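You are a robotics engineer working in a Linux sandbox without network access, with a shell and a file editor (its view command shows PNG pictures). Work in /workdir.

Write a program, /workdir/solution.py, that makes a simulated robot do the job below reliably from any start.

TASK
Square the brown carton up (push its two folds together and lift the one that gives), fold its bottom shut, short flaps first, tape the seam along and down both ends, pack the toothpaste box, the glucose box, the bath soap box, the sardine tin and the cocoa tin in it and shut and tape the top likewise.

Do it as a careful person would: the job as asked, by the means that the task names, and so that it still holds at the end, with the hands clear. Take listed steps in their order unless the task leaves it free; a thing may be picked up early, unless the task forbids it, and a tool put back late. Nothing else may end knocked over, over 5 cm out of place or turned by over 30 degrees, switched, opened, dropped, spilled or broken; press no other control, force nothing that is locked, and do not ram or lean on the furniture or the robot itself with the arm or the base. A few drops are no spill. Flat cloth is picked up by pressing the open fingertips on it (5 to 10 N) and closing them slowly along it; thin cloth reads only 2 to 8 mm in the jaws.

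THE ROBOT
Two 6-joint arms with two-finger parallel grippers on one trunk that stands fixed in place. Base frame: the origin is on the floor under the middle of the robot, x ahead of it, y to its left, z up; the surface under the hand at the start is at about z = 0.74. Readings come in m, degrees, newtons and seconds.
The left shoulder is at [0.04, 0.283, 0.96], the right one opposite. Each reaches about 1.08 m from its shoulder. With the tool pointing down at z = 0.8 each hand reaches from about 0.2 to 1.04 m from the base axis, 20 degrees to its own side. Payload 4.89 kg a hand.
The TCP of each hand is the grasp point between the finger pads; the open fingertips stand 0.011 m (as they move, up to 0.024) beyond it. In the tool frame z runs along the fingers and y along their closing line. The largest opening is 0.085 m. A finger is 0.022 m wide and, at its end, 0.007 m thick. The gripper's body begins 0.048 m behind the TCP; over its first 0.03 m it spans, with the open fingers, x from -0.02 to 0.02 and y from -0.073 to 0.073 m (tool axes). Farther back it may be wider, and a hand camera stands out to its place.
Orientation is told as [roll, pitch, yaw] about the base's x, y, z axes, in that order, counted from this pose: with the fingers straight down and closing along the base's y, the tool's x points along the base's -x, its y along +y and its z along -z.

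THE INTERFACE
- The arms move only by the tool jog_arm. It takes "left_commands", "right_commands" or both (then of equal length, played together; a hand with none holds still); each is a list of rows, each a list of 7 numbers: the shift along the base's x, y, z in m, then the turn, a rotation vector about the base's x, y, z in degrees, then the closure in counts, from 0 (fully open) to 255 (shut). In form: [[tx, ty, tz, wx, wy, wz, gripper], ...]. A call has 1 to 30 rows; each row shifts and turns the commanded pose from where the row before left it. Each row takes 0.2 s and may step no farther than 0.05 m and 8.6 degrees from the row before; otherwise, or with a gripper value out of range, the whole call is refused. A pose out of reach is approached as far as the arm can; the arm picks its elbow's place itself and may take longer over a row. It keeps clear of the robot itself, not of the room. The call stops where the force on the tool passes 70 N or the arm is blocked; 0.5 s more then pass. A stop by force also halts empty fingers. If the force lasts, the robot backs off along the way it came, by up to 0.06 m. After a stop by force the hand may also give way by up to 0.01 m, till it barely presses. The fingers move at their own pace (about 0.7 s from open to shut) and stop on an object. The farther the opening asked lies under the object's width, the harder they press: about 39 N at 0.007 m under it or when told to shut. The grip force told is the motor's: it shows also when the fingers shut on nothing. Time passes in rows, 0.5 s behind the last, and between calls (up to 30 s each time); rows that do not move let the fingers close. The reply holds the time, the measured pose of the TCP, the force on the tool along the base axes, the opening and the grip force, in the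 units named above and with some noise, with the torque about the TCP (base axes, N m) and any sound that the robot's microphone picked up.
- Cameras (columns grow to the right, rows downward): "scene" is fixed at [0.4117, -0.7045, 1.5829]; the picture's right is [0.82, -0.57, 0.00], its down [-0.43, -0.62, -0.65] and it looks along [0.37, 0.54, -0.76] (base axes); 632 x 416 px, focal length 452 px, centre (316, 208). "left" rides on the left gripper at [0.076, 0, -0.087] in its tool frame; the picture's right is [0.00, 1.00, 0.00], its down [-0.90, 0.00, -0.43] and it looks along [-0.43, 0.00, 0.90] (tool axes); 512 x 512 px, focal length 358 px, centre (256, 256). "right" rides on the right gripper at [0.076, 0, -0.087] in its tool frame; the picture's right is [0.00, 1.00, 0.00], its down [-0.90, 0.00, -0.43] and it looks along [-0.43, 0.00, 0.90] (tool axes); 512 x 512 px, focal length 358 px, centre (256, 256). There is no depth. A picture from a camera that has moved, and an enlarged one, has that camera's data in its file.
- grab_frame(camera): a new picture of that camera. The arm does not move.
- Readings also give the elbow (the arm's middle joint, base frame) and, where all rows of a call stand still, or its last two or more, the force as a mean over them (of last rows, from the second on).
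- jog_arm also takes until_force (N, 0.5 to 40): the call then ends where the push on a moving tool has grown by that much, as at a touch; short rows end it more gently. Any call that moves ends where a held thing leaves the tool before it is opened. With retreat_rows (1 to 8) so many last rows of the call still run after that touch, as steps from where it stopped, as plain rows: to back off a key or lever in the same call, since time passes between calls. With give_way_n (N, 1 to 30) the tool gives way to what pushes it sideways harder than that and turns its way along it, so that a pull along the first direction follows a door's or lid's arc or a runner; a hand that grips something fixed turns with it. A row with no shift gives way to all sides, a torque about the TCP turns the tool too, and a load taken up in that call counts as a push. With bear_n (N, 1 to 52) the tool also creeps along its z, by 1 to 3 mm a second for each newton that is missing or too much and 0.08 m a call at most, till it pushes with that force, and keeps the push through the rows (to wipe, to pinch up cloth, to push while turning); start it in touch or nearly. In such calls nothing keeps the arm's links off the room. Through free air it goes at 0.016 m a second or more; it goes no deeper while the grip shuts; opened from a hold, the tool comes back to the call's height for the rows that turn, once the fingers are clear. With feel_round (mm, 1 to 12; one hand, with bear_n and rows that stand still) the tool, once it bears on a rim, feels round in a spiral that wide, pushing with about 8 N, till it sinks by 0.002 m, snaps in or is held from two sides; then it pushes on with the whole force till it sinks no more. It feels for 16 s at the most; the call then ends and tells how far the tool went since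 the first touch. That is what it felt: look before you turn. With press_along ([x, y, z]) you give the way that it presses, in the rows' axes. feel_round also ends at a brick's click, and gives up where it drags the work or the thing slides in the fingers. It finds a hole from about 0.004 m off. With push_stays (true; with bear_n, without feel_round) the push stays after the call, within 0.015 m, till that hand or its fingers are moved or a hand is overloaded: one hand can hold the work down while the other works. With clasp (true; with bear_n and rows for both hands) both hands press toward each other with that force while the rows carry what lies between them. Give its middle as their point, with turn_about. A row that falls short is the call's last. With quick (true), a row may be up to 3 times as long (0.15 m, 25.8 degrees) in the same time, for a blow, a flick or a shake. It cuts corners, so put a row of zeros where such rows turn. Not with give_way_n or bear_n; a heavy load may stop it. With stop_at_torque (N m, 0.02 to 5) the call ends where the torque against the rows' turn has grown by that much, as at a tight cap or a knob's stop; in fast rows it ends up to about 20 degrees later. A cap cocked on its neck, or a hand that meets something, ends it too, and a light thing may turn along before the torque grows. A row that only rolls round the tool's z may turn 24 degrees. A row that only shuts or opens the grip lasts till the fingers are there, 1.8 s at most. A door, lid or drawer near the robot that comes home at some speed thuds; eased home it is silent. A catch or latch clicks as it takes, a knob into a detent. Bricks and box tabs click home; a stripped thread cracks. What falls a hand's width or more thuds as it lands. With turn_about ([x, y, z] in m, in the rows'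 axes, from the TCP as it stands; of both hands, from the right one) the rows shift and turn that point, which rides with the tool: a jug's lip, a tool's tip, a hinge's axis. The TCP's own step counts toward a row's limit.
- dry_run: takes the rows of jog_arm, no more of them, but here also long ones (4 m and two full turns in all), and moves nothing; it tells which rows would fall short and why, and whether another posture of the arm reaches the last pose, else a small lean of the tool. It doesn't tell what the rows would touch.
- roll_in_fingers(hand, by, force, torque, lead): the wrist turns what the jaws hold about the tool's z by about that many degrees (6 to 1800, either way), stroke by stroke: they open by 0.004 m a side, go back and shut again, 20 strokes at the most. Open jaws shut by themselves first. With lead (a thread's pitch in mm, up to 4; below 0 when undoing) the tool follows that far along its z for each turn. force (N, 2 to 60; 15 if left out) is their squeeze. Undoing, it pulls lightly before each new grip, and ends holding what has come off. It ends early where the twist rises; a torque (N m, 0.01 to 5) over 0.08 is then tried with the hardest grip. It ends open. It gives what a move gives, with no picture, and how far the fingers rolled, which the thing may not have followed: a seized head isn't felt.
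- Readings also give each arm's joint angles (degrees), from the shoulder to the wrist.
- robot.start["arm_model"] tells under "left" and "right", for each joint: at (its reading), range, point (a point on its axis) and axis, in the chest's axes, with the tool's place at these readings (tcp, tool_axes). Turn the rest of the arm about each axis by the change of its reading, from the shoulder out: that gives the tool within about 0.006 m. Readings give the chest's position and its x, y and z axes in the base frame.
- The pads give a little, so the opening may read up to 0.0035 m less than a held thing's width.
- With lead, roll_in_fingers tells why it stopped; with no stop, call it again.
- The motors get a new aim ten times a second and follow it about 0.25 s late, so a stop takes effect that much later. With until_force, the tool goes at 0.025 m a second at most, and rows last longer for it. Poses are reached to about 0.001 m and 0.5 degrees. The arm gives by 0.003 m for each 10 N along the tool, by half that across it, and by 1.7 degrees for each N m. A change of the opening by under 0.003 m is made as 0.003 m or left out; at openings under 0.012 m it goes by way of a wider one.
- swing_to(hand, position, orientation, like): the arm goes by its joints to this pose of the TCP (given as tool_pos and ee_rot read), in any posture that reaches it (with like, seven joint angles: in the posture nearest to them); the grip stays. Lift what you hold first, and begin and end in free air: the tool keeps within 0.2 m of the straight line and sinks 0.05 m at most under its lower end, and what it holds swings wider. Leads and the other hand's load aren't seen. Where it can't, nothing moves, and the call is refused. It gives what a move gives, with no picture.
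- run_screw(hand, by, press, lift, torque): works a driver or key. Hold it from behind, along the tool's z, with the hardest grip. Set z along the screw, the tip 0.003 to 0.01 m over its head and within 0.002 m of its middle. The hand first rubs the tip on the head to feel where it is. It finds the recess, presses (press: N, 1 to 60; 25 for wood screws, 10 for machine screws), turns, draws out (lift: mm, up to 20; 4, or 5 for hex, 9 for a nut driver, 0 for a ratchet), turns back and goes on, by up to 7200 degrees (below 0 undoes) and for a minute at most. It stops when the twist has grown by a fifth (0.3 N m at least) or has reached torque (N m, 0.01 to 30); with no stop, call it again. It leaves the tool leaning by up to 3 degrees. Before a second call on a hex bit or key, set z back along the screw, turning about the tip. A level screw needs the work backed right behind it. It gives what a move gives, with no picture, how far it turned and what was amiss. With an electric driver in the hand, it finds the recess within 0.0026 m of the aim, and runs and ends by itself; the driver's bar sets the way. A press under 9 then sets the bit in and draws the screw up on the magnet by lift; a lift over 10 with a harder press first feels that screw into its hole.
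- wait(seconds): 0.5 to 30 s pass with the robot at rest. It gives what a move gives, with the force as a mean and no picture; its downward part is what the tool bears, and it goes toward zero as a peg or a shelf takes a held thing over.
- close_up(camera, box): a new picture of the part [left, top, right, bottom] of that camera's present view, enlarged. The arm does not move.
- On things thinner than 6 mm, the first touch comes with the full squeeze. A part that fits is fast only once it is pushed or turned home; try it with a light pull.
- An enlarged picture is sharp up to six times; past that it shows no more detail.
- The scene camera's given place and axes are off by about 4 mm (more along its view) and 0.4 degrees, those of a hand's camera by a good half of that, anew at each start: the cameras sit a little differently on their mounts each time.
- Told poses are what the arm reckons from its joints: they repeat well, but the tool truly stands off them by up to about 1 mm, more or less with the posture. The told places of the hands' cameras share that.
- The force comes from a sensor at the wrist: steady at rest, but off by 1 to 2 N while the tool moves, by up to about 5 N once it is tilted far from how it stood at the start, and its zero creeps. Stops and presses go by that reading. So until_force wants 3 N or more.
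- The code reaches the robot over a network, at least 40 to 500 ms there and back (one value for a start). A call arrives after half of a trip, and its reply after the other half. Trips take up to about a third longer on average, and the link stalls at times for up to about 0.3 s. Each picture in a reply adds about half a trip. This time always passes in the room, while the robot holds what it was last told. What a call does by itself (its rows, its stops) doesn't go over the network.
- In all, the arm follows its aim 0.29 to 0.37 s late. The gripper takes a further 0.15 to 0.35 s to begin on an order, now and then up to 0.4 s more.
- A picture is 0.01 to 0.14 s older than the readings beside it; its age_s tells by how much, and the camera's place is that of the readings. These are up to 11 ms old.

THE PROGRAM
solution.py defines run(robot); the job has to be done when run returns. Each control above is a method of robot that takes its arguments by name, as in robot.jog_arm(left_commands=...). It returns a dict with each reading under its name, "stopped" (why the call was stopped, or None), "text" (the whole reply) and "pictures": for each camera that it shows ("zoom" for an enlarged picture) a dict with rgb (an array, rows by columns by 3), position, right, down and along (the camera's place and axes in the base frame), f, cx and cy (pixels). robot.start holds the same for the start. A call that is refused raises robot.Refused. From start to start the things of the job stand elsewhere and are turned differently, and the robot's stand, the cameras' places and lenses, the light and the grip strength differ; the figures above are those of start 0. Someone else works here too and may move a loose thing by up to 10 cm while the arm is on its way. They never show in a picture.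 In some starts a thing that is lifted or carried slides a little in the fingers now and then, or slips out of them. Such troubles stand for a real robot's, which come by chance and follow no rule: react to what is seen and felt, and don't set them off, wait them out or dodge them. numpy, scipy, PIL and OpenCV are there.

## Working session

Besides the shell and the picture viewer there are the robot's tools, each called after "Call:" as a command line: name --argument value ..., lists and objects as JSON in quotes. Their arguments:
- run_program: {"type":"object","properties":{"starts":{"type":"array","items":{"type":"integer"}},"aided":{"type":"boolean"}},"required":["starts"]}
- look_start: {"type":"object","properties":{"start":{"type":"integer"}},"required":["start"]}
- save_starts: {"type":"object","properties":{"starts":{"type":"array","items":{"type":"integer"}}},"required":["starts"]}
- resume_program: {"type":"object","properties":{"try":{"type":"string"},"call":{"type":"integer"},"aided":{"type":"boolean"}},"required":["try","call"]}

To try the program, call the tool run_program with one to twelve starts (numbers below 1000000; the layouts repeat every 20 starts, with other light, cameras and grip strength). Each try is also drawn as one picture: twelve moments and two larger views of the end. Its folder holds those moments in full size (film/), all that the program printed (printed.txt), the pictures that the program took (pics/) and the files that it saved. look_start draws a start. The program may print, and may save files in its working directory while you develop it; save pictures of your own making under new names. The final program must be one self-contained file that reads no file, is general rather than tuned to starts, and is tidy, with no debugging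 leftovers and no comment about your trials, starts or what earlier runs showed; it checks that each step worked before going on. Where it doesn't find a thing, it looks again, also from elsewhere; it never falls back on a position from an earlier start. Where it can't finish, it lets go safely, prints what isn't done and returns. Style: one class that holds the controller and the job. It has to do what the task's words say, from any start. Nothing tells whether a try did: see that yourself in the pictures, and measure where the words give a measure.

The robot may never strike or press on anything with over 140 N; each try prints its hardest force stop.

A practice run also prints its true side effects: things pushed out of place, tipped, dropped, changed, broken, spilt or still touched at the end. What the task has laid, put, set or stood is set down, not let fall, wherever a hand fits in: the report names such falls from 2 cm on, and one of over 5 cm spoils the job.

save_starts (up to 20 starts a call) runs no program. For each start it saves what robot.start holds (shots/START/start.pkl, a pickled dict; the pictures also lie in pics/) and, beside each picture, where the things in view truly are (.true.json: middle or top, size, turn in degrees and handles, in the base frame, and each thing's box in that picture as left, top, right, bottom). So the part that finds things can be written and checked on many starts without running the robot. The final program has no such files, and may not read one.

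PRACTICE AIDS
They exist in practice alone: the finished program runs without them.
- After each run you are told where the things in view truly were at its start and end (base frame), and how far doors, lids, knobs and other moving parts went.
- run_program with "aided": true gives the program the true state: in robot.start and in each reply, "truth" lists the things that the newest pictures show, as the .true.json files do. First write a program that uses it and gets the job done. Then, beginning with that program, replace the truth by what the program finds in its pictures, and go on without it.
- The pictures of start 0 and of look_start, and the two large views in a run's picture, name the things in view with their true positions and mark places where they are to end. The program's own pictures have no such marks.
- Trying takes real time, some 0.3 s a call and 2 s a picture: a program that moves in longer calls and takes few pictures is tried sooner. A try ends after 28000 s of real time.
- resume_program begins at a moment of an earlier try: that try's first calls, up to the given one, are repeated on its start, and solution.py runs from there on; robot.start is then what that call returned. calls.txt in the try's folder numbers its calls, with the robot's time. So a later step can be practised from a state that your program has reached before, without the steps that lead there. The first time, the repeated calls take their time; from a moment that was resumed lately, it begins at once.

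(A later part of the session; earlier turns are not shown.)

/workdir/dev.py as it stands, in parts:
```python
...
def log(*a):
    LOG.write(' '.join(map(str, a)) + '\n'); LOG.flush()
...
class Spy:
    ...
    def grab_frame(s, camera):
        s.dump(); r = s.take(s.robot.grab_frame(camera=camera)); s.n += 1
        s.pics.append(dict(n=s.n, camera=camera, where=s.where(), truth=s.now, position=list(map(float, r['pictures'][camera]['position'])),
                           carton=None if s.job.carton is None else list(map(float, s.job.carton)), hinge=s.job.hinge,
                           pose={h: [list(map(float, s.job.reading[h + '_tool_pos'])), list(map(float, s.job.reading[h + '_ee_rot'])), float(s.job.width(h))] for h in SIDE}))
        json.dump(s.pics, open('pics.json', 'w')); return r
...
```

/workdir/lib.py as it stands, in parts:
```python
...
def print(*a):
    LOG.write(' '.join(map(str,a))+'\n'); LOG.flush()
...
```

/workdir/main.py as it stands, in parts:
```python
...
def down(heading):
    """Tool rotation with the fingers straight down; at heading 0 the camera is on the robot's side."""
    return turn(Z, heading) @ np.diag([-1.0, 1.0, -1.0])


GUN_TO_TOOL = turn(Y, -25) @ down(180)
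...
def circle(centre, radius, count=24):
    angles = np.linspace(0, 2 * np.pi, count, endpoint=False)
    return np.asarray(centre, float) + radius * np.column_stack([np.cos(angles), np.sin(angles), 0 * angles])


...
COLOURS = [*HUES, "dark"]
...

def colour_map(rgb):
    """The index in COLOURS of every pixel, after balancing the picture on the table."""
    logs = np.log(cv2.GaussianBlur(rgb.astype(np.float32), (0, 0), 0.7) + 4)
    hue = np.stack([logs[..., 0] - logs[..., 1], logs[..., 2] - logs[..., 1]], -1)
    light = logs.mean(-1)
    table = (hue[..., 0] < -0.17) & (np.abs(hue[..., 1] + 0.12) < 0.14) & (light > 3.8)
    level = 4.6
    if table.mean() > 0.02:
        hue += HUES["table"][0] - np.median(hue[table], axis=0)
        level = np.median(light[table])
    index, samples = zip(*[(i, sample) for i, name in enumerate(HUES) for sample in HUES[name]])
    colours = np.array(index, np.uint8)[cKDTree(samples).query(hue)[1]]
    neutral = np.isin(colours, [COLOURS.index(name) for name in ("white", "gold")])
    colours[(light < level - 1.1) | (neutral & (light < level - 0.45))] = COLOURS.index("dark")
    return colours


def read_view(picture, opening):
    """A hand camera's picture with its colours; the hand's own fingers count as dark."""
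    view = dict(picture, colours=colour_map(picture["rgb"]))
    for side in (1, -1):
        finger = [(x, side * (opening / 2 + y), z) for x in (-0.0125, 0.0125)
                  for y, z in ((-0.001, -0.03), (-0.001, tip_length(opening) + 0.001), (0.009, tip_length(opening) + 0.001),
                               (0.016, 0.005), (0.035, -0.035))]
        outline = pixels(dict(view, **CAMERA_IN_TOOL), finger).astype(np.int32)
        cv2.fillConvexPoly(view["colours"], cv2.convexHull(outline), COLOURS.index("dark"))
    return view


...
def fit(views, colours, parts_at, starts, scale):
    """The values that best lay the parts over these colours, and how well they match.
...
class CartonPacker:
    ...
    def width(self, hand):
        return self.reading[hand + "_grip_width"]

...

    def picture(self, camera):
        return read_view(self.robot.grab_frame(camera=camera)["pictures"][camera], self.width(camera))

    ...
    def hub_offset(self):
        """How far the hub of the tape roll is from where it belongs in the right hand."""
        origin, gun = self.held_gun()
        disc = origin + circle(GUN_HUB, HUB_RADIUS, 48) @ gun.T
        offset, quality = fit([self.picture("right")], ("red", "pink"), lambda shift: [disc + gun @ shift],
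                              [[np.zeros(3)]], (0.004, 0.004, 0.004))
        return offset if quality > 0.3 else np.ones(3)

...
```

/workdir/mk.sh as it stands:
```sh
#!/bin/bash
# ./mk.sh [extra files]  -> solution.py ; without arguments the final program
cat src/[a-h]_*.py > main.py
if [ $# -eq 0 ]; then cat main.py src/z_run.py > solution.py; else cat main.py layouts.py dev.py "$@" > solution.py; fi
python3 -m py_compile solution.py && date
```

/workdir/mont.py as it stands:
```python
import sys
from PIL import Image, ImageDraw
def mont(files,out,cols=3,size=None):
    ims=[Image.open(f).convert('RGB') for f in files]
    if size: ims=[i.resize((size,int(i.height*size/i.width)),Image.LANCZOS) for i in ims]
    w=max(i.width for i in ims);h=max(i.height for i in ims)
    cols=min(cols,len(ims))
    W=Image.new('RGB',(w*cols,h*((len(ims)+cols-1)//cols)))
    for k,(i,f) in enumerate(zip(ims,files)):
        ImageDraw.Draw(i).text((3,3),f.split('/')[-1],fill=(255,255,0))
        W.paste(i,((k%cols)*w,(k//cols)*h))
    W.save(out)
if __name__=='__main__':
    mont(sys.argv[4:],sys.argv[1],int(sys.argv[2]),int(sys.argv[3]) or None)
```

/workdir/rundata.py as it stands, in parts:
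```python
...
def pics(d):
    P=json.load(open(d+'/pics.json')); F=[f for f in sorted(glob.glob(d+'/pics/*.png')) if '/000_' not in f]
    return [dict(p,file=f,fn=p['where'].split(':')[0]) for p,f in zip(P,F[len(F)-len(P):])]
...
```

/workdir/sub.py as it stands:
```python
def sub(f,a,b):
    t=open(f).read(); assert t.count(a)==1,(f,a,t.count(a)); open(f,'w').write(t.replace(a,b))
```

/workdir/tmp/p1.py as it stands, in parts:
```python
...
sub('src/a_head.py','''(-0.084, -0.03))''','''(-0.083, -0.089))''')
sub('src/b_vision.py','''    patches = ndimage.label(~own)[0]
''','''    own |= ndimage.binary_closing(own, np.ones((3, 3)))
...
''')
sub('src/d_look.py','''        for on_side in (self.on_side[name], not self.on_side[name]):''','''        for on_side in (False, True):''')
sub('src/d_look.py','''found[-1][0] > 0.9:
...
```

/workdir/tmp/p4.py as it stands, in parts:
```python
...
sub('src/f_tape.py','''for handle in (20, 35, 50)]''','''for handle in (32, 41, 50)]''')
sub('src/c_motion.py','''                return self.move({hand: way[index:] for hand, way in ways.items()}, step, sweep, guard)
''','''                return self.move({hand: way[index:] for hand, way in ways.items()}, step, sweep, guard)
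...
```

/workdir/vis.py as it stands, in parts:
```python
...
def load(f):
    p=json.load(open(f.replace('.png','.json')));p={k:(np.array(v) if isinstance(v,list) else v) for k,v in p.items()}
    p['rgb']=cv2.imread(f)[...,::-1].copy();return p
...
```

```bash
cd /workdir; cat src/g_goods.py src/h_job.py src/z_run.py
```

```text
    # ---------------------------------------------------------------- goods

    def size(self, name):
        return size_of(name, self.posture[name])

    def is_round(self, name):
        return name == ROUND and not self.posture[name]

    def outline(self, name, place=None):
        return on_table(self.places[name] if place is None else place, footprint(name, self.posture[name]))[:, :2]

    def others(self, name):
        """Points of everything low on the table but that thing."""
        return np.vstack([self.fixed] + [self.outline(other) for other in self.places if other != name])

    def carton_zone(self, margin=0.0):
        half_u, half_v = (FLAT_U, FLAT_V) if self.stage == "flat" else (HALF_U, HALF_V)
        return self.carton, half_u + margin, half_v + margin

    def walls(self):
        return on_table(self.carton, rectangle(*self.carton_zone()[1:]))[:, :2]

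    def grasp_pose(self, name, place, heading, lift=0.0, spare=0.0):
        """The left hand's pose on a good at that place, open by so much more than its width."""
        lean, ahead, height = (15, 0.0, 0.04) if name == ROUND else (0, HAND_U - GOODS[name][1], 0.026)
        point = on_table((place[0], place[1], heading), [ahead, 0, height + lift])
        return point, turn(Z, heading) @ turn(Y, -lean) @ down(0), self.size(name)[1] + spare if spare else SHUT

    def hand_fits(self, name, place, heading, margin=0.008):
        """Whether the left hand reaches a good at that place with its body clear of all that is tall."""
        tall = self.fixed if self.stage == "flat" else np.vstack([self.fixed, self.walls()])
        point, rotation, _ = self.grasp_pose(name, place, heading)
        hand = (point[0], point[1], heading)
        return (reach("left", point - 0.242 * rotation[:, 2]) < 0.883 - margin and room(tall, hand, 0.054, 0.072) > margin
                and room(tall, hand, 0.08, 0.04, -0.07 if name == ROUND else -0.025) > margin)

    def choose_grasp(self, name, place, margin=0.008):
        """The heading and spare opening with which the left hand gets at a good, or None."""
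        low = np.vstack([self.others(name), self.walls()])
        wanted = WORK_YAW - 90 * (name == ROUND)
        headings = np.arange(-150, 31, 15) if self.is_round(name) else wrap(place[2] + np.array([0, 180]))
        for spare in (0.022, 0.012):
            for heading in sorted(headings, key=lambda h: abs(h - wanted)):
                hand = (*self.grasp_pose(name, place, heading)[0][:2], heading)
                if (-170 < heading < 120 and self.hand_fits(name, place, heading, margin)
                        and room(low, hand, 0.012, (self.size(name)[1] + spare) / 2 + 0.011) > margin):
                    return heading, spare
        return None

    def spots(self, name):
        """Places on the table within the left hand's reach for a good as it is turned, the nearest first."""
        place = self.places[name]
        grid = [np.array([x, y, place[2]]) for x in np.arange(self.near_edge + 0.06, 0.9, 0.02)
                for y in np.arange(-0.2, self.left_edge - 0.05, 0.02) if 0.33 < reach("left", (x, y)) < 0.84]
        return sorted(grid, key=lambda spot: apart(spot, place))

    def free_place(self, name, keep_out, straight):
        """The nearest place on the table where a good is out of the way and can be taken again, or None."""
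        place, others = self.places[name], cKDTree(self.others(name))

        def clearances(spot):
            return np.array([others.query(self.outline(name, spot))[0].min(), room(spot[None], *self.carton_zone())])

        least = np.minimum(clearances(place) - 0.002, [0.004, 0.0 if self.stage == "flat" else 0.075])
        for goal in self.spots(name):
            points = self.outline(name, goal)
            if (points[:, 0].min() > self.near_edge + 0.015 and points[:, 1].max() < self.left_edge - 0.015
                    and all(room(points, *zone) > 0.008 for zone in keep_out + [self.carton_zone(0.03)])
                    and others.query(np.vstack([points, goal[:2]]))[0].min() > (0.012 if straight else 0.03)
                    and self.choose_grasp(name, goal, 0.014)
                    and (not straight or all((clearances(spot) > least).all() for spot in np.linspace(place, goal, 12)))):
                return goal
        return None

    def lifting_place(self, name, heading):
        """Where a good is lifted to the carton's rim: over bare table, well inside its edges and in easy reach."""
        place, others = self.places[name], cKDTree(self.others(name))

        def cost(spot):
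            inside = min(spot[0] - self.near_edge, self.left_edge - spot[1])
            clear = min(others.query(self.outline(name, spot))[0].min(), room(self.outline(name, spot), *self.carton_zone(0.06)))
            return (apart(spot, place) + 3 * max(0.0, 0.2 - inside) + 5 * max(0.0, 0.04 - clear)
                    + 10 * max(0.0, reach("left", spot) - 0.8))

        return next((spot for spot in sorted([place] + self.spots(name), key=cost)
                     if all(self.hand_fits(name, between, heading) for between in np.linspace(place, spot, 8))), place)

    def approach_good(self, name):
        """Brings the left hand over a good and finds it from there; gives the grasp, or None if there is none."""
        for _ in range(4):
            place = self.places[name]
            grasp = self.choose_grasp(name, place)
            self.travel({"left": self.grasp_pose(name, place, grasp[0], 0.12, 0.03) if grasp else
                         backed(self.fingertip_pose(name, place, 0), 0.13, OPEN)}, height=0.9 if self.stage == "flat" else 1.02)
            self.find_thing(name, "left")
            if np.hypot(*(place - self.places[name])[:2]) < 0.02:
                again = self.choose_grasp(name, self.places[name])
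                if not again or grasp and abs(again[0] - grasp[0]) < 40:
                    return again
        raise RuntimeError(f"the {name} does not stay where it is seen")

    def take_good(self, name, heading, spare):
        place = self.places[name]
        self.fly({"left": [self.grasp_pose(name, place, heading, self.size(name)[2], spare)]})
        if self.move({"left": [self.grasp_pose(name, place, heading, 0, spare)]}, guard=5):
            raise RuntimeError(f"the fingers met something at the {name}")
        self.set_opening("left", SHUT)
        fitting = [posture for posture in (self.posture[name], 1 - self.posture[name])
                   if abs(self.width("left") - size_of(name, posture)[1]) < 0.0045]
        if not fitting:
            raise RuntimeError(f"the {name} is not properly in the fingers")
        self.posture[name], self.taken["left"] = fitting[0], (name, heading)
        self.move({"left": [self.grasp_pose(name, place, heading, CARRY_HEIGHT)]}, step=0.02)

    def lower_good(self, name, place, heading, lowest, highest):
        """Lowers the held good till it rests and lets go; False, still holding it, if it lands too high or nowhere."""
        height = np.inf
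        for _ in range(4):
            touched = self.move({"left": [self.grasp_pose(name, place, heading, lowest - 0.008)]}, guard=4)
            before, height = height, self.measured("left")[0][2] - self.grasp_pose(name, place, heading)[0][2]
            if not touched or height < lowest + 0.008 or before - height < 0.003:
                break
        if height > highest or not touched and height < lowest - 0.004:
            return False
        self.aim["left"] = (*self.measured("left"), SHUT)
        self.set_opening("left", self.size(name)[1] + 0.008)
        return True

    def put_back(self):
        """Sets the held good down where it was taken."""
        name, heading = self.taken["left"]
        over = self.grasp_pose(name, self.places[name], heading, CARRY_HEIGHT)
        self.travel({"left": over}, height=over[0][2] + (0 if self.stage == "flat" else OVER_RIM - CARRY_HEIGHT))
        self.lower_good(name, self.places[name], heading, 0.0, CARRY_HEIGHT)

    def fingertip_pose(self, name, place, gap):
        """The left hand leaning toward its shoulder, with its shut fingertips over a good."""
        away = place[:2] - ARM_BASE["left"]
        rotation = turn(Z, np.degrees(np.arctan2(away[1], away[0]))) @ turn(Y, -35) @ down(0)
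        return touching(rotation, SHUT, on_table(place, [0, 0, self.size(name)[2]]), Z, gap=gap)

    def move_good(self, name, keep_out, grasp):
        """Puts a good somewhere free: in the fingers if they get at it, else drawn along under a fingertip."""
        place, goal = self.places[name], self.free_place(name, keep_out if grasp else [], straight=not grasp)
        if goal is None:
            raise RuntimeError(f"there is no free place for the {name}")
        if grasp:
            self.take_good(name, *grasp)
            self.move({"left": [self.grasp_pose(name, goal, grasp[0], lift) for lift in (CARRY_HEIGHT, 0.035)]}, step=0.035)
            if not self.lower_good(name, goal, grasp[0], 0.0, 0.022):
                raise RuntimeError(f"the {name} does not come to rest on the table")
        else:
            behind = place - 0.008 * (goal - place) / np.hypot(*(goal - place)[:2])
            self.fly({"left": [self.fingertip_pose(name, behind, gap) for gap in (0.04, 0.004)]}, step=0.03)
            self.press({"left": -Z}, 4.0, 0.025)
            self.move({"left": [shifted(self.aim["left"], [*(goal - place)[:2], 0])]}, step=0.012)
        self.places[name] = goal
        self.fly({"left": [shifted(self.aim["left"], 0.05 * Z), shifted(backed(self.aim["left"], 0.07), 0.05 * Z)]})

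    def put_in(self, name):
        """Takes a good from the table and sets it down in the first of its places where the flaps will shut over it."""
        for _ in range(3):
            grasp = self.approach_good(name)
            if grasp:
                break
            self.move_good(name, [], None)
        else:
            raise RuntimeError(f"the hand does not get at the {name}")
        spot = self.lifting_place(name, grasp[0])
        self.take_good(name, *grasp)
        self.move({"left": [self.grasp_pose(name, spot, grasp[0], lift) for lift in (CARRY_HEIGHT, OVER_RIM)]}, step=0.035)
        before = self.carton
        self.watch_carton("top open", 0.3, 0.3)
        self.carton = before if apart(before, self.carton) < 0.008 else self.carton
        heading = self.carton[2] - 90 * (name == ROUND)
        for v in GOODS[name][2]:
            place = self.at(GOODS[name][1], v, 0)
            self.fly({"left": [self.grasp_pose(name, place, heading, OVER_RIM)]})
            done = self.lower_good(name, place, heading, FLOOR, CEILING - self.size(name)[2])
            if done:
                del self.places[name]
            self.fly({"left": [self.grasp_pose(name, place, heading, OVER_RIM, 0.008 * done)]}, step=0.03)
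            if done:
                return
        raise RuntimeError(f"the {name} does not go into the carton")

    # ---------------------------------------------------------------- making room

    def choose_work_place(self):
        """Where the carton is to stand: in reach of both hands, clear of the gun and with few goods in the way."""
        gun, nearest = self.outline(GUN), max(self.near_edge + 0.135, 0.56)

        def cost(place):
            lacks = (reach("left", place) - 0.82, 0.02 - room(gun, place, 0.16, 0.19), 0.02 - room(self.fixed, place, 0.14, 0.13))
            crowd = sum(room(self.outline(name), place, 0.16, 0.19) < 0 for name in GOODS)
            return 100 * sum(max(0.0, lack) for lack in lacks) + crowd + 20 * abs(place[0] - 0.575) + 2 * abs(place[1] + 0.25)

        return min((np.array([nearest + ahead, y, WORK_YAW]) for ahead in (0, 0.005, 0.01, 0.015)
                    for y in np.arange(-0.3, -0.05, 0.01)), key=cost)

    @staticmethod
    def squaring_zones(start, goal, margin):
        """Rectangles that the flat carton sweeps on its way to a place, and that the fingers need there."""
        swept = [(place, FLAT_U + 0.004, FLAT_V + 0.004) for place in np.linspace(start, goal, 4)[1:]]
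        return swept + [(goal, FLAT_U + 0.004, FLAT_V + 0.014), (goal, 0.052 + margin, FLAT_V + 0.038 + margin)]

    def choose_squaring_place(self, in_the_way, margin):
        """Where to square the carton up; it stays where it lies if it can."""
        start, gun = self.carton, self.outline(GUN)
        goods = [self.outline(name) for name in GOODS if name not in in_the_way]
        kept = np.vstack([gun, self.fixed])

        def cost(place):
            zones = self.squaring_zones(start, place, margin)
            corners = on_table(place, [[-0.06, -FLAT_V, 0], [-0.06, FLAT_V, 0]])
            lacks = (self.near_edge + 0.02 - corners[:, 0].min(), 0.5 - place[0],
                     reach("left", on_table(place, [0, FLAT_V - 0.03, 0])) - 0.85,
                     reach("right", on_table(place, [0, -FLAT_V, 0])) - 0.82,
                     0.04 - room(self.fixed, place, FLAT_U, HALF_V), 0.015 - room(kept, *zones[-1]),
                     *(-room(kept, *zone) for zone in zones))
            crowd = sum(any(room(points, *zone) < 0 for zone in zones) for points in goods)
            return 100 * sum(max(0.0, lack) for lack in lacks) + crowd + 0.5 * (apart(place, start) > 0) + 3 * apart(place, start)

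        steps = np.arange(-8, 9) * 0.02
        return min((np.array([start[0] + dx, start[1] + dy, yaw]) for yaw in (start[2], start[2] / 2, 0.0)
                    for dx in steps for dy in steps), key=cost)

    def make_room(self, margin):
        """Moves the goods that are in the carton's way, then the flat carton to where the hands have room."""
        self.work_place = self.choose_work_place()
        zones = [(self.work_place, 0.16, 0.19)]

        def in_the_way():
            return [name for name in GOODS if any(room(self.outline(name), *zone) < 0 for zone in zones)]

        def confirm_carton():
            expected = self.carton
            self.find_carton("flat")
            if apart(expected, self.carton) > 0.03:
                raise RuntimeError("the carton is not where it should be")

        goal = self.choose_squaring_place(in_the_way(), margin)
        zones += self.squaring_zones(self.carton, goal, margin)
        for _ in range(2 * len(GOODS)):
            if not in_the_way():
                break
            name = max(in_the_way(), key=lambda n: (bool(self.choose_grasp(n, self.places[n])), self.places[n][1]))
            self.move_good(name, zones, self.approach_good(name))
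        if apart(self.carton, goal) > 0.004:
            confirm_carton()
            self.slide_flat(goal)
        confirm_carton()

    # ---------------------------------------------------------------- the job

    def let_go(self, hands):
        """Sets down what these hands hold, loosens their fingers and draws them back and up."""
        for _ in range(3):
            self.move({hand: [self.aim[hand]] * 3 for hand in hands})
            self.taken = {hand: thing for hand, thing in self.taken.items() if self.width(hand) > 0.015}
            if not self.taken:
                break
            with contextlib.suppress(RuntimeError):
                (self.return_gun if "right" in self.taken else self.put_back)()
        else:
            raise RuntimeError("what is in the fingers cannot be set down")
        loose = {hand: shifted(self.aim[hand], 0, min(OPEN, self.width(hand) + 0.012)) for hand in hands}
        self.move({hand: [pose] for hand, pose in loose.items()})
        self.fly({hand: [backed(pose, 0.04), shifted(backed(pose, 0.04), Z * np.clip(1.0 - pose[0][2], 0.0, 0.2))]
                  for hand, pose in loose.items()}, step=0.03)

    def succeeds(self, step, *arguments, hands=tuple(SIDE)):
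        """Runs a step; after a mishap the hands let go, so that it can be tried again."""
        try:
            step(*arguments)
        except RuntimeError as mishap:
            print(f"Mishap: {mishap}")
            self.let_go(hands)
            return False
        return True

    def square_carton(self):
        for attempt in range(6):
            lookouts = LOOKOUTS[:2] if attempt % 2 == 0 else LOOKOUTS
            if self.succeeds(self.survey, lookouts) and self.succeeds(self.make_room, 0.004 * attempt):
                self.succeeds(self.square_up)
                self.find_carton("lying", "flat")
                if self.stage == "lying":
                    return
        raise RuntimeError("the carton is still flat")

    def turn_carton(self, *stages):
        """Tips the carton over to each of these stages in turn."""
        for stage in stages:
            before = self.stage
            for _ in range(3):
                self.find_carton(*((stage, before) if self.succeeds(self.tip_over, stage) else (before, stage)))
                if self.stage == stage:
                    break
            else:
                raise RuntimeError("the carton does not turn over")

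    def pack(self):
        """Packs the goods in their order; one that the others hem in, or that keeps failing, waits till later."""
        def trouble(name):
            hemmed_in = not self.choose_grasp(name, self.places[name]) and self.free_place(name, [], straight=True) is None
            return tried.count(name) // 3 + hemmed_in

        outside, tried = list(GOODS), []
        while len(tried) < 3 * len(GOODS):
            name = min(outside, key=trouble)
            tried.append(name)
            if not self.succeeds(self.put_in, name, hands=["left"]) and name in self.places:
                self.seek(name, "left")
            outside = [name for name in GOODS if name in self.places]
            if not outside:
                return
        raise RuntimeError(f"still outside are the {', the '.join(outside)}")

    def fold_and_tape(self, end):
        self.fold_flaps()
        self.watch_carton(end + " shut", 0.18, self.hinge + 0.11)
        if not any(self.succeeds(self.ready_gun, hands=["right"]) for _ in range(4)):
            raise RuntimeError("the tape gun does not stay in the fingers")
        self.tape_seam()
        self.return_gun()

    def seal(self, end):
        self.hinge, self.creased = HINGE[end], set()
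        if end == "top":
            self.find_carton("top open")
        for _ in range(3):
            self.succeeds(self.fold_and_tape, end)
            self.succeeds(self.see_gun_home, hands=["right"])
            views = self.find_carton(end + " shut", end + " open")
            if self.stage == end + " shut" and self.taped(views):
                return
        raise RuntimeError(f"the {end} shows no tape along its seam and down both ends")

    def run(self):
        steps = [("square the carton up", self.square_carton),
                 ("turn its bottom up", self.turn_carton, "bottom open"),
                 ("shut and tape the bottom", self.seal, "bottom"),
                 ("stand it upright", self.turn_carton, "lying taped", "top open"),
                 ("pack the goods", self.pack),
                 ("shut and tape the top", self.seal, "top"),
                 ("put the tape gun back", self.see_gun_home)]
        try:
            while steps:
                _, step, *arguments = steps[0]
                step(*arguments)
                steps.pop(0)
            print("The carton is packed and taped.")
        except (RuntimeError, self.robot.Refused) as reason:
            print(f"Giving up: {reason}. Not done: {', '.join(step[0] for step in steps)}.")
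            with contextlib.suppress(RuntimeError, self.robot.Refused):
                self.let_go(tuple(SIDE))
        with contextlib.suppress(RuntimeError, self.robot.Refused):
            self.park(*SIDE)
def run(robot):
    CartonPacker(robot).run()
```

```bash
cd /workdir; cat dev.py x_full.py x_drop.py sm.sh lg.sh res.py; grep -n -i "hub" runs/034_start63/log.txt | tail -20; tail -30 runs/034_start63/log.txt | cut -c1-220; ls runs/034_start63/pics | tail
```

```text
import json, traceback, sys, pickle, base64, zlib
np.set_printoptions(precision=4, suppress=True, linewidth=200)
LOG = open('log.txt', 'w')
def log(*a):
    LOG.write(' '.join(map(str, a)) + '\n'); LOG.flush()
def mm(v): return '(' + ','.join(f'{x*1000:.0f}' for x in v) + ')'
class Spy:
    def __init__(s, robot):
        s.robot = robot; s.start = robot.start; s.Refused = robot.Refused; s.T = {}; s.now = {}; s.n = 0; s.pics = []; s.take(robot.start); s.job = None
    def dump(s):
        with open('states.pkl', 'ab') as f: pickle.dump((s.n, {k: v for k, v in s.job.__dict__.items() if k not in ('robot', 'reading', 'fixed')}, s.T), f)
        if len(s.job.fixed): np.save('fixed.npy', s.job.fixed)
    def take(s, r):
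        t = r.get('truth')
        if t:
            t = t['things'] if isinstance(t, dict) else t
            s.now = {x['name'].replace('brown carton ', ''): x for x in t}; s.T.update(s.now)
        return r
    def where(s):
        f = sys._getframe(2); names = []
        while f and len(names) < 6:
            if f.f_code.co_name not in ('move', 'fly', 'follow', '<dictcomp>', '<listcomp>', 'picture', 'set_opening', 'travel'): names.append(f'{f.f_code.co_name}:{f.f_lineno}')
            f = f.f_back
        return names[0]
    def state(s):
        o = []
        for n, t in sorted(s.now.items()):
            k = ''.join(w[0] for w in n.split())
            if 'now' in t and k not in ('bw', 'rw') and abs(t['now'] - (90 if k == 'lw' else 0)) > 1.5: o.append(f"{k}={t['now']:.0f}")
            elif n == 'brown carton' and 'centre' in t: o.append(f"C{mm(t['centre'])}y{t['yaw']+90:.0f}t{t['tilt']}")
        return ' '.join(o)
    def jog_arm(s, **k):
        s.dump(); r = s.take(s.robot.jog_arm(**k)); s.n += 1
        o = f"{s.n} [{r['time_s']:.0f}] {s.where()}"
        for h in SIDE:
            if h + '_commands' in k or np.linalg.norm(r[h + '_wrist_force']) > 5:
                o += f" {h[0].upper()}{mm(r[h+'_tool_pos'])} F(" + ','.join(f'{x:.1f}' for x in r[h + '_wrist_force']) + f") w{r[h+'_grip_width']*1000:.0f}"
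                if h == 'right' and abs(r['right_grip_width'] - .022) < .004: o += f" M{np.linalg.norm(r['right_ft_torque']):.2f} g{r['right_grip_force']:.0f}"
        if r['stopped']: o += ' STOP ' + r['stopped'][11:75]
        ex = [l for l in r['text'].split('\n') if not l.startswith(('stops so', 'left_', 'right_', 'time_s', 'chest', 'left j', 'right j', 'stopped'))]
        log(o, ('## ' + ' / '.join(ex)[:230]) if ex else '', s.state()); return r
    def grab_frame(s, camera):
        s.dump(); r = s.take(s.robot.grab_frame(camera=camera)); s.n += 1
        s.pics.append(dict(n=s.n, camera=camera, where=s.where(), truth=s.now, position=list(map(float, r['pictures'][camera]['position'])),
                           carton=None if s.job.carton is None else list(map(float, s.job.carton)), hinge=s.job.hinge,
                           pose={h: [list(map(float, s.job.reading[h + '_tool_pos'])), list(map(float, s.job.reading[h + '_ee_rot'])), float(s.job.width(h))] for h in SIDE}))
        json.dump(s.pics, open('pics.json', 'w')); return r
    def __getattr__(s, name):
        def call(**k):
            s.dump(); s.n += 1; return s.take(getattr(s.robot, name)(**k))
        return call
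NAMES = {'tape gun': 'red tape gun'}
def true_place(T, name):
    t = T[NAMES.get(name, name)]; return np.array([*t['centre'][:2], t['yaw']], float)
def true_carton(T, state):
    t = T['brown carton']; yaw = wrap(t['yaw'] + 90, 180); Q = turn(Z, yaw); c = np.array(t['centre'])
    if state == 'flat': c = c - .085 * Q[:, 1]
    elif state.startswith('lying'): c = c - .085 * np.cos(np.radians(T.get('left wall', {}).get('now', 90))) * Q[:, 1]
    else: c = c + .087 * Q[:, 0] * (1 if c[2] > .84 else -1)
    return np.array([c[0], c[1], yaw])
class Aided(CartonPacker):
    def see_carton(s, views, stages):
        q = super().see_carton(views, stages); e = ''
        try:
            tr = true_carton(s.robot.now, s.stage); e = mm([*((s.carton - tr)[:2] @ turn(Z, tr[2])[:2, :2]), wrap(s.carton[2] - tr[2], 180) / 1000])
        except Exception: pass
        log('   carton', s.stage, s.carton, f'q{q:.2f}', e); return q
    def sighting(s, name, views, where, base=0.0):
        r = super().sighting(name, views, where, base); log('   thing', name, r[1], f'P{r[2]}' if r[2] else '', f'q{r[0]:.2f}', err(s.robot.T, name, r[1]), where.__name__[:2]); return r
    def hub_offset(s):
        r = super().hub_offset(); log('   hub', np.round(r * 1000, 1), f'sag {s.sag:.1f}'); return r
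    def taped(s, views):
        seam = np.array([(0, v, s.hinge) for v in np.linspace(-0.11, 0.11, 12)])
        log('   tape', np.max([tape_contrast(view, s.carton, seam) for view in views], axis=0).round(2), *[tape_contrast(view, s.carton, np.array([(0, side * HALF_V, s.hinge - z) for z in (0.012, 0.025, 0.038, .05)])).round(2) for view, side in zip(views, SIDE.values())])
        return super().taped(views)
    def let_go(s, hands):
        log('   MISHAP', repr(sys.exc_info()[1])[:150]); super().let_go(hands)
    def find_carton(s, *stages):
        r = super().find_carton(*stages); stages == ('top open',) and goods_state(s); return r
def err(T, n, p):
    if 'centre' not in T.get(NAMES.get(n, n), {}): return '?'
    t = true_place(T, n); return mm([p[0] - t[0], p[1] - t[1], 0 if 'cocoa' in n else wrap(p[2] - t[2], 360 if 'gun' in n else 180) / 1000])
def goods_state(job):
    for n, t in job.robot.now.items():
        if n in GOODS and 'centre' in t: log('     ', n, mm((np.array(t['centre']) - job.at(0, 0, 0)) @ job.axes()), wrap(t['yaw'] - job.carton[2], 180), t['tilt'])
def begin(robot, cls, state=None):
    spy = Spy(robot); job = cls(spy); spy.job = job
    if state:
        spy.n, d, T = pickle.loads(zlib.decompress(base64.b64decode(state))); job.__dict__.update(d); spy.T = {**T, **spy.T}
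    return job
def guarded(f):
    try: f()
    except Exception: log(traceback.format_exc()); print(traceback.format_exc()[-300:])
def run(robot):
    guarded(begin(robot, Aided).run)
def run(robot):
    job = begin(robot, Aided, STATE)
    job.posture = dict.fromkeys([GUN, *GOODS], 0); job.places.pop(GUN, 0)
    def state():
        t = job.robot.now.get('red tape gun'); return (f" G{mm(t['centre'])}y{t['yaw']}t{t['tilt']}" if t else '')
    job.robot.state = state
    def go():
        first = True
        for k in DROPS:
            if not first: job.ready_gun()
            over = job.roller_pose(-HALF_V - 0.04, 0.05, 100); turning = (job.gun_turning_place(), job.roller_pose(0, 0, 142)[1], SHUT)
            way = {'left': [], 'mid': [job.roller_pose(0, .05, 82)], 'over': [over], 'turn': [over, turning], 'ready': [over, turning, job.roller_pose(-HALF_V - 0.04, -TAPE_DOWN, 142)]}[k]
            if first and k != 'left': way = [shifted(job.aim['right'], .1 * Z)] + way
            if not first: way = {'ready': [], 'turn': [turning], 'over': [over], 'mid': [over, job.roller_pose(0, .05, 82)]}[k]
            first = False
            if way: job.move({'right': way})
            job.set_opening('right', .05); job.robot.wait(seconds=2); job.let_go(['right'])
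            log('DROP', k)
            job.see_gun_home()
    guarded(go)
DROPS = ['turn', 'ready', 'over', 'mid']
#!/bin/bash
# sm.sh RUN : short summary of each start's log
for d in runs/$1_start*; do echo "== $d"; grep -E "MISHAP|Traceback|out of reach|leant|thud|would meet" $d/log.txt | cut -c1-200 | head -12
grep -E "  tape \[" $d/log.txt | python3 -c "
import sys,re
for l in sys.stdin:
    g=[list(map(float,x.split())) for x in re.findall(r'\[(.*?)\]',l)]; print('   tape',min(g[0]),g[1][2:],g[2][2:],end='')
print()"
grep -E "^   hub" $d/log.txt | awk '{printf "%s ",$NF} END{print ""}'
grep -E "^      [a-z]" $d/log.txt | tail -5 | tr -s ' ' | tr '\n' ';' | cut -c1-330; echo; done
#!/bin/bash
# lg.sh RUN START from to
awk -v a=${3:-0} -v b=${4:-9999} '{ if ($1 ~ /^[0-9]+$/ && $2 ~ /^\[/) n=$1; if (n>=a && n<=b && $0 !~ /^  (File|  [a-z~^]|  +[~^])|^Traceback/) print }' runs/$1_start$2/log.txt | grep -v "^    [a-z ~^]" | cut -c1-${W:-210}
# res.py rundir call -> layouts.py holding the job's state after that call
import sys,pickle,base64,zlib,numpy as np,glob
D=glob.glob(f'runs/{sys.argv[1]}*')[0]; n=int(sys.argv[2]); f=open(D+'/states.pkl','rb')
while True:
    k,d,T=pickle.load(f)
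    if k==n: break
d['fixed']=np.load(D+'/fixed.npy')
open('layouts.py','w').write('STATE = %r\n'%base64.b64encode(zlib.compress(pickle.dumps((k,d,T)))).decode())
print(D,k); print([l for l in open(D+'/calls.txt') if l.split()[0].rstrip(':.')==str(n)][:1])
34:   hub [ 0.9  2.3 -0.9] sag 0.0
36:   hub [0.2 2.9 0.3] sag 0.0
48:   hub [0.7 2.6 0.2] sag 0.0
50:   hub [0.2 2.4 0.1] sag 0.0
53:   hub [2.1 0.6 1.3] sag -0.1
86:   hub [0.1 1.9 0.1] sag 0.0
88:   hub [-0.5  1.4  0.1] sag 0.0
100:   hub [ 0.5  2.4 -0.3] sag 0.0
102:   hub [ 0.   2.8 -0.5] sag 0.0
105:   hub [1000. 1000. 1000.] sag 0.0
244 [467] return_gun:966 R(595,-612,780) F(0.0,-0.3,-0.8) w22 M0.16 g33 STOP row 1 (right hand): the force on the tool changed by as much as    G(626,-579,769)y24.0t0
245 [469] return_gun:967 R(596,-612,781) F(-0.5,-0.6,2.1) w60   G(626,-579,769)y24.0t0
246 [470] return_gun:968 R(595,-611,901) F(-0.6,-0.2,1.3) w60   G(626,-579,769)y24.0t0
247 [472] approach_gun:856 R(595,-611,901) F(-1.5,0.1,1.1) w60   G(626,-579,769)y24.0t0
   thing tape gun [ 0.6276 -0.5802 24.0925]  q0.99 (2,-1,0) on
249 [474] approach_gun:856 R(596,-610,901) F(-0.8,-0.2,0.8) w60   G(626,-579,769)y24.0t0
   thing tape gun [ 0.6277 -0.58   24.1656]  q0.99 (2,-1,0) on
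251 [476] take_gun:920 R(596,-610,820) F(-1.6,-0.3,2.0) w60   G(626,-579,769)y24.0t0
252 [478] grip_gun:869 R(595,-610,781) F(-1.6,-0.7,1.1) w60   G(626,-579,769)y24.0t0
253 [480] grip_gun:871 R(595,-610,781) F(-1.3,-0.7,1.2) w22 M0.52 g33   G(626,-577,769)y24.0t0
   hub [ 0.5  2.4 -0.3] sag 0.0
255 [483] take_gun:929 R(652,-585,903) F(1.1,0.1,-4.7) w22 M0.34 g33   G(669,-558,869)y24.0t36
   hub [ 0.   2.8 -0.5] sag 0.0
257 [490] ready_gun:948 R(657,-601,980) F(-0.7,0.0,-1.8) w22 M0.50 g33   G(657,-574,941)y113.0t86
258 [492] ready_gun:948 R(672,-516,956) F(-1.7,0.5,-2.5) w22 M0.51 g32   G(674,-491,917)y112.0t90
   hub [1000. 1000. 1000.] sag 0.0
Traceback (most recent call last):
  File "solution.py", line 1494, in guarded
    try: f()
         ~^^
  File "solution.py", line 1505, in go
    if not first: job.ready_gun()
                  ~~~~~~~~~~~~~^^
  File "solution.py", line 950, in ready_gun
    self.check_gun()
    ~~~~~~~~~~~~~~^^
  File "solution.py", line 938, in check_gun
    raise RuntimeError("the tape gun has slid in the fingers")
RuntimeError: the tape gun has slid in the fingers

292_right.json
292_right.png
294_right.json
294_right.png
298_right.json
298_right.png
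301_right.json
301_right.png
304_right.json
304_right.png
```

```bash
cd /workdir; ls runs/034_start63/pics/*.png | tail -14; python3 mont.py tmp/m.png 3 400 $(ls runs/034_start63/pics/*right.png | tail -12)
```

```text
runs/034_start63/pics/258_right.png
runs/034_start63/pics/261_right.png
runs/034_start63/pics/263_right.png
runs/034_start63/pics/265_right.png
runs/034_start63/pics/275_right.png
runs/034_start63/pics/277_right.png
runs/034_start63/pics/279_right.png
runs/034_start63/pics/284_right.png
runs/034_start63/pics/286_right.png
runs/034_start63/pics/292_right.png
runs/034_start63/pics/294_right.png
runs/034_start63/pics/298_right.png
runs/034_start63/pics/301_right.png
runs/034_start63/pics/304_right.png
```

View /workdir/tmp/m.png

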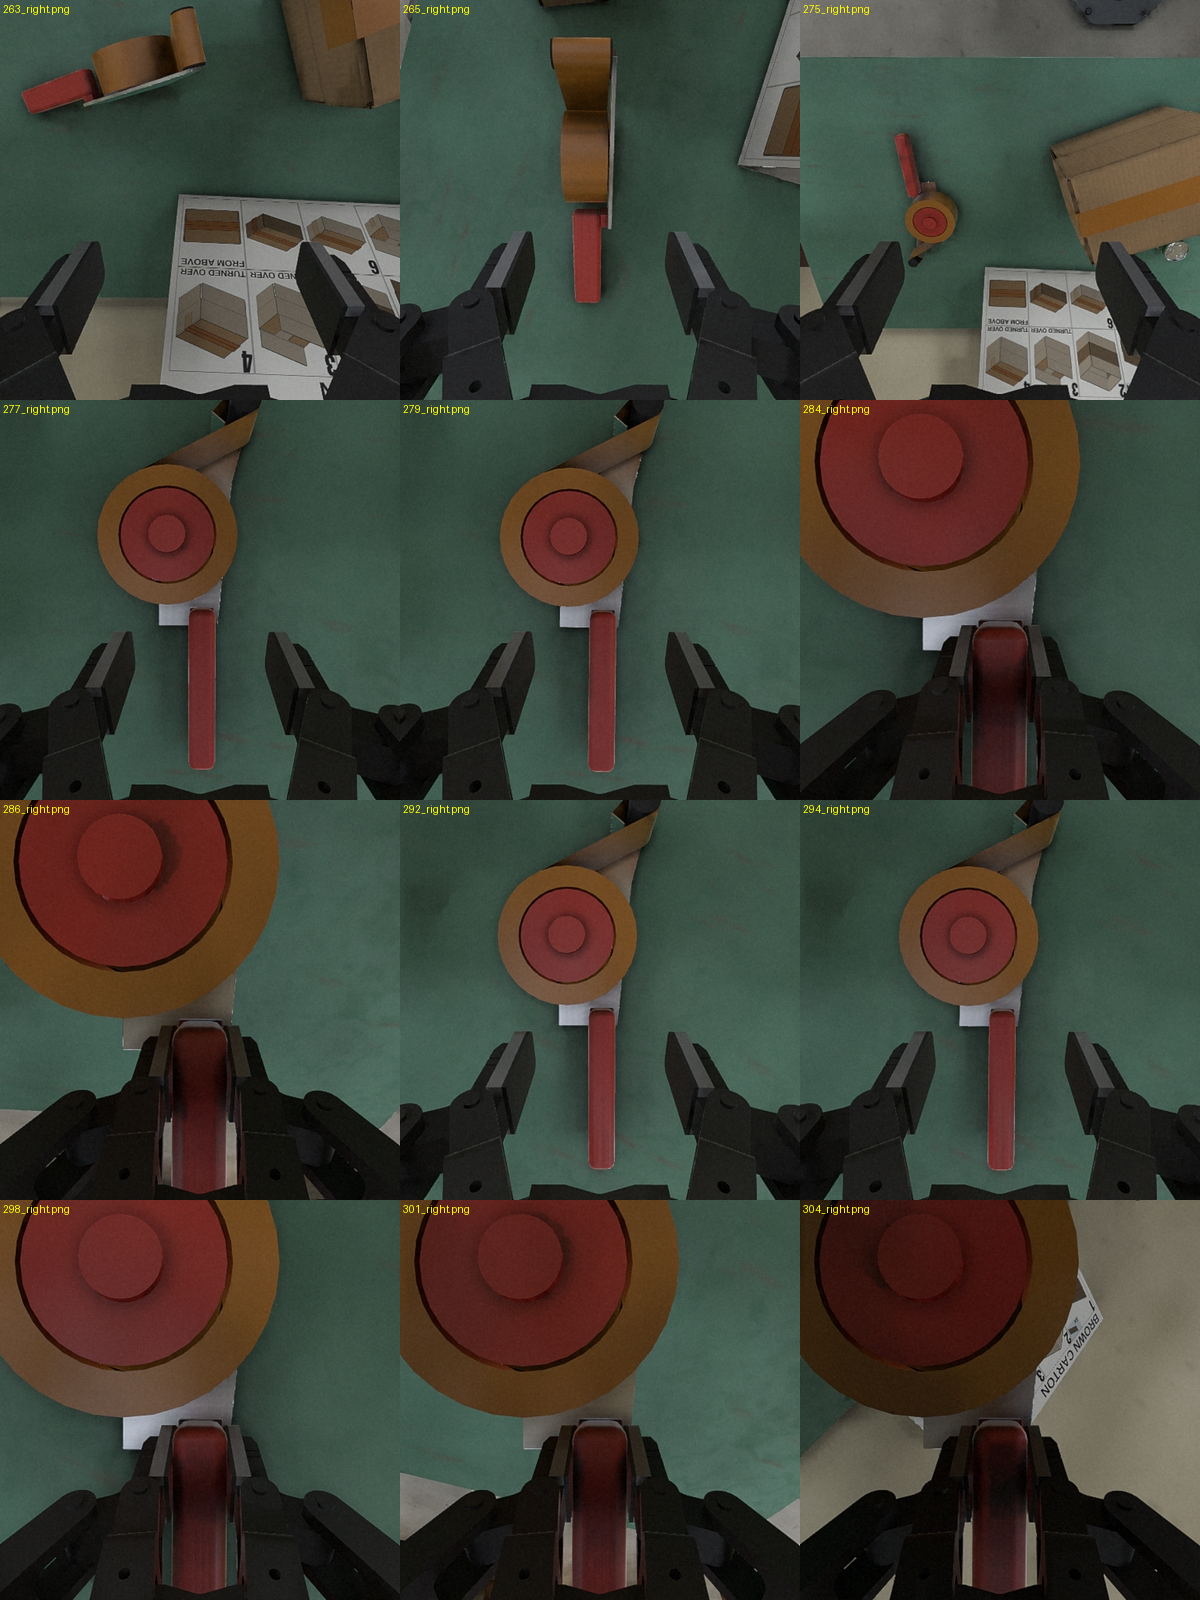

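```bash
cd /workdir; ./mk.sh; cat rundata.py; cat > tmp/h1.py <<'E'
import sys; sys.path.insert(0,'/workdir')
import glob,json,numpy as np,cv2
from PIL import Image
import main as M
def level(rgb):
    logs=np.log(cv2.GaussianBlur(rgb.astype(np.float32),(0,0),.7)+4); hue=np.stack([logs[...,0]-logs[...,1],logs[...,2]-logs[...,1]],-1); light=logs.mean(-1)
    t=(hue[...,0]<-.17)&(abs(hue[...,1]+.12)<.14)&(light>3.8)
    return t.mean(),np.median(light[t]),np.median(hue[t],0)
im=np.array(Image.open('runs/034_start63/pics/304_right.png').convert('RGB'))
print(im[170:190,140:160].mean((0,1)), M.COLOURS[M.colour_map(im)[180,150]], level(im))
seen={}
for d in sorted(glob.glob('runs/0[23]*_start*')):
    s=int(d.split('start')[1])
    if s in seen: continue
    o=[]
    for cam in ('left','right'):
        f=sorted(glob.glob(d+f'/pics/*_{cam}.png'))
        if len(f)<8: break
        L=[level(np.array(Image.open(x).convert('RGB'))) for x in f[1:6]]
        o.append((round(min(l[1] for l in L),2),round(max(l[1] for l in L),2),np.mean([l[2] for l in L],0).round(2).tolist()))
    if len(o)==2: seen[s]=o; print(s,*[(float(a),float(b),[round(x,2) for x in c]) for a,b,c in o])
E
python3 tmp/h1.py
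```

```text
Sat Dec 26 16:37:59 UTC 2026
import json,glob,numpy as np,vis
from main import *
def true_carton(T, state):
    t = T['brown carton']; yaw = wrap(t['yaw'] + 90, 180); Q = turn(Z, yaw); c = np.array(t['centre'])
    if state == 'flat': c = c - .085 * Q[:, 1]
    elif state == 'lying': c = c - .085 * np.cos(np.radians(T['left wall']['now'] if 'left wall' in T else 90)) * Q[:, 1]
    else: c = c + .087 * Q[:, 0] * (1 if c[2] > .84 else -1)
    return np.array([c[0], c[1], yaw])
def pics(d):
    P=json.load(open(d+'/pics.json')); F=[f for f in sorted(glob.glob(d+'/pics/*.png')) if '/000_' not in f]
    return [dict(p,file=f,fn=p['where'].split(':')[0]) for p,f in zip(P,F[len(F)-len(P):])]
def view(p): return read_view(vis.load(p['file']),p['pose'][p['camera']][2])
[61.455 19.395 15.67 ] dark (np.float64(0.01596832275390625), np.float32(4.0159426), array([-0.28499448, -0.15702915], dtype=float32))
2 (4.579999923706055, 4.760000228881836, [-0.29, -0.16]) (4.28000020980835, 4.480000019073486, [-0.32, -0.13])
0 (4.670000076293945, 4.800000190734863, [-0.36, -0.09]) (4.579999923706055, 4.75, [-0.35, -0.1])
14 (4.550000190734863, 4.730000019073486, [-0.33, -0.13]) (4.519999980926514, 4.679999828338623, [-0.29, -0.18])
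7 (4.289999961853027, 4.590000152587891, [-0.32, -0.14]) (4.360000133514404, 4.480000019073486, [-0.3, -0.14])
21 (4.550000190734863, 4.639999866485596, [-0.29, -0.14]) (4.460000038146973, 4.590000152587891, [-0.31, -0.13])
23 (4.380000114440918, 4.550000190734863, [-0.32, -0.09]) (4.320000171661377, 4.610000133514404, [-0.31, -0.07])
26 (4.489999771118164, 4.53000020980835, [-0.34, -0.09]) (4.329999923706055, 4.46999979019165, [-0.29, -0.15])
35 (4.420000076293945, 4.53000020980835, [-0.36, -0.13]) (4.400000095367432, 4.570000171661377, [-0.33, -0.12])
22 (4.46999979019165, 4.679999828338623, [-0.3, -0.14]) (4.360000133514404, 4.570000171661377, [-0.33, -0.12])
27 (4.579999923706055, 4.820000171661377, [-0.27, -0.18]) (4.519999980926514, 4.650000095367432, [-0.2, -0.21])
44 (4.409999847412109, 4.590000152587891, [-0.29, -0.15]) (4.400000095367432, 4.53000020980835, [-0.27, -0.17])
45 (4.309999942779541, 4.659999847412109, [-0.28, -0.19]) (4.409999847412109, 4.599999904632568, [-0.23, -0.22])
48 (4.369999885559082, 4.630000114440918, [-0.38, -0.11]) (4.380000114440918, 4.579999923706055, [-0.27, -0.16])
49 (4.380000114440918, 4.559999942779541, [-0.33, -0.09]) (4.489999771118164, 4.550000190734863, [-0.34, -0.05])
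50 (4.849999904632568, 4.96999979019165, [-0.3, -0.1]) (4.800000190734863, 4.980000019073486, [-0.28, -0.13])
51 (4.429999828338623, 4.579999923706055, [-0.33, -0.14]) (4.389999866485596, 4.579999923706055, [-0.3, -0.15])
56 (4.550000190734863, 4.760000228881836, [-0.3, -0.16]) (4.460000038146973, 4.619999885559082, [-0.24, -0.19])
58 (4.460000038146973, 4.679999828338623, [-0.39, -0.06]) (4.429999828338623, 4.53000020980835, [-0.35, -0.09])
40 (4.610000133514404, 4.730000019073486, [-0.34, -0.16]) (4.380000114440918, 4.630000114440918, [-0.33, -0.13])
43 (4.599999904632568, 4.769999980926514, [-0.32, -0.12]) (4.369999885559082, 4.650000095367432, [-0.31, -0.13])
52 (4.289999961853027, 4.400000095367432, [-0.34, -0.14]) (4.440000057220459, 4.559999942779541, [-0.28, -0.17])
53 (4.559999942779541, 4.699999809265137, [-0.32, -0.15]) (4.429999828338623, 4.559999942779541, [-0.3, -0.17])
54 (4.610000133514404, 4.75, [-0.31, -0.13]) (4.510000228881836, 4.619999885559082, [-0.3, -0.13])
55 (4.670000076293945, 4.75, [-0.28, -0.2]) (4.519999980926514, 4.659999847412109, [-0.32, -0.13])
57 (4.429999828338623, 4.590000152587891, [-0.29, -0.2]) (4.309999942779541, 4.420000076293945, [-0.32, -0.12])
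41 (4.480000019073486, 4.619999885559082, [-0.28, -0.14]) (4.559999942779541, 4.690000057220459, [-0.27, -0.16])
60 (4.71999979019165, 4.860000133514404, [-0.27, -0.15]) (4.690000057220459, 4.840000152587891, [-0.32, -0.12])
62 (4.739999771118164, 4.900000095367432, [-0.32, -0.08]) (4.5, 4.690000057220459, [-0.35, -0.06])
63 (4.389999866485596, 4.53000020980835, [-0.23, -0.18]) (4.199999809265137, 4.369999885559082, [-0.32, -0.13])
64 (4.400000095367432, 4.559999942779541, [-0.31, -0.17]) (4.400000095367432, 4.610000133514404, [-0.27, -0.16])
65 (4.480000019073486, 4.730000019073486, [-0.37, -0.07]) (4.389999866485596, 4.53000020980835, [-0.36, -0.09])
66 (4.559999942779541, 4.670000076293945, [-0.38, -0.08]) (4.369999885559082, 4.519999980926514, [-0.35, -0.09])
67 (4.539999961853027, 4.730000019073486, [-0.31, -0.13]) (4.590000152587891, 4.699999809265137, [-0.27, -0.13])
```

```bash
cd /workdir; cp -r src src_v5; python3 - <<'E'
from sub import sub
sub('src/b_vision.py','''def colour_map(rgb):
    """The index in COLOURS of every pixel, after balancing the picture on the table."""''','''def colour_map(rgb, shade):
    """The index in COLOURS of every pixel, after balancing the picture on the table.

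    Pixels count as dark where the log of their light lies under the table's by more than the shade.
    """''')
sub('src/b_vision.py','''    table = (hue[..., 0] < -0.17) & (np.abs(hue[..., 1] + 0.12) < 0.14) & (light > 3.8)
''','''    table = (np.abs(hue @ [1, 1] + 0.44) < 0.16) & (np.abs(hue @ [1, -1] + 0.18) < 0.4) & (light > 3.7)
''')
sub('src/b_vision.py','(light < level - 1.1)','(light < level - shade)')
sub('src/b_vision.py','''def read_view(picture, opening):''','''def read_view(picture, opening, shade=1.1):''')
sub('src/b_vision.py','colour_map(picture["rgb"]))','colour_map(picture["rgb"], shade))')
sub('src/c_motion.py','''    def picture(self, camera):
        return read_view(self.robot.grab_frame(camera=camera)["pictures"][camera], self.width(camera))''','''    def picture(self, camera, **options):
        return read_view(self.robot.grab_frame(camera=camera)["pictures"][camera], self.width(camera), **options)''')
sub('src/d_look.py','''fit([self.picture("right")], ("red", "pink"), lambda shift: [disc + gun @ shift],''','''fit([self.picture("right", shade=2.2)], ("red", "pink"), lambda shift: [disc + gun @ shift],''')
E
cat src_v5/[a-h]_*.py > tmp/old_main.py; ./mk.sh; cat > tmp/h2.py <<'E'
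import sys; sys.path.insert(0,'/workdir'); sys.path.insert(0,'/workdir/tmp')
import glob,json,numpy as np,vis,rundata
import main as M, old_main as O
from multiprocessing import Pool
def hub(mod,p,gain,**k):
    pic=vis.load(p['file']); pic=dict(pic,rgb=(pic['rgb']*gain).astype(np.uint8))
    pos,rot,w=p['pose']['right']; tool=M.Rotation.from_euler('xyz',rot,degrees=True).as_matrix()@M.down(0)
    gun=tool@M.GUN_TO_TOOL.T; origin=np.array(pos)+M.PAD_MIDDLE*tool[:,2]-gun@M.GUN_GRIP
    disc=origin+M.circle(M.GUN_HUB,M.HUB_RADIUS,48)@gun.T
    o,q=mod.fit([mod.read_view(pic,w,**k)],('red','pink'),lambda s:[disc+gun@s],[[np.zeros(3)]],(.004,)*3); return np.r_[o*1000,q]
def one(p): return p['file'],hub(O,p,1),hub(M,p,1,shade=2.2),hub(M,p,.65,shade=2.2)
P=[p for d in sorted(glob.glob('runs/029_start*')+glob.glob('runs/03[14]_start*')) for p in rundata.pics(d) if p['fn']=='hub_offset']
R=Pool(8).map(one,P); print(len(R))
np.set_printoptions(precision=2,suppress=True)
A=np.array([r[1:] for r in R])
print('min q',A[:,:,3].min(0),'median',np.median(A[:,:,3],0))
for r in R:
    if np.linalg.norm((r[1]-r[2])[:3])>1.5 or np.linalg.norm((r[3]-r[2])[:3])>1.5 or min(r[2][3],r[3][3])<.6: print(*r)
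E
nproc; OMP_NUM_THREADS=1 python3 tmp/h2.py
```

```text
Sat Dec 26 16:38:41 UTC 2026
2
118
min q [0.15 1.   1.  ] median [1. 1. 1.]
```

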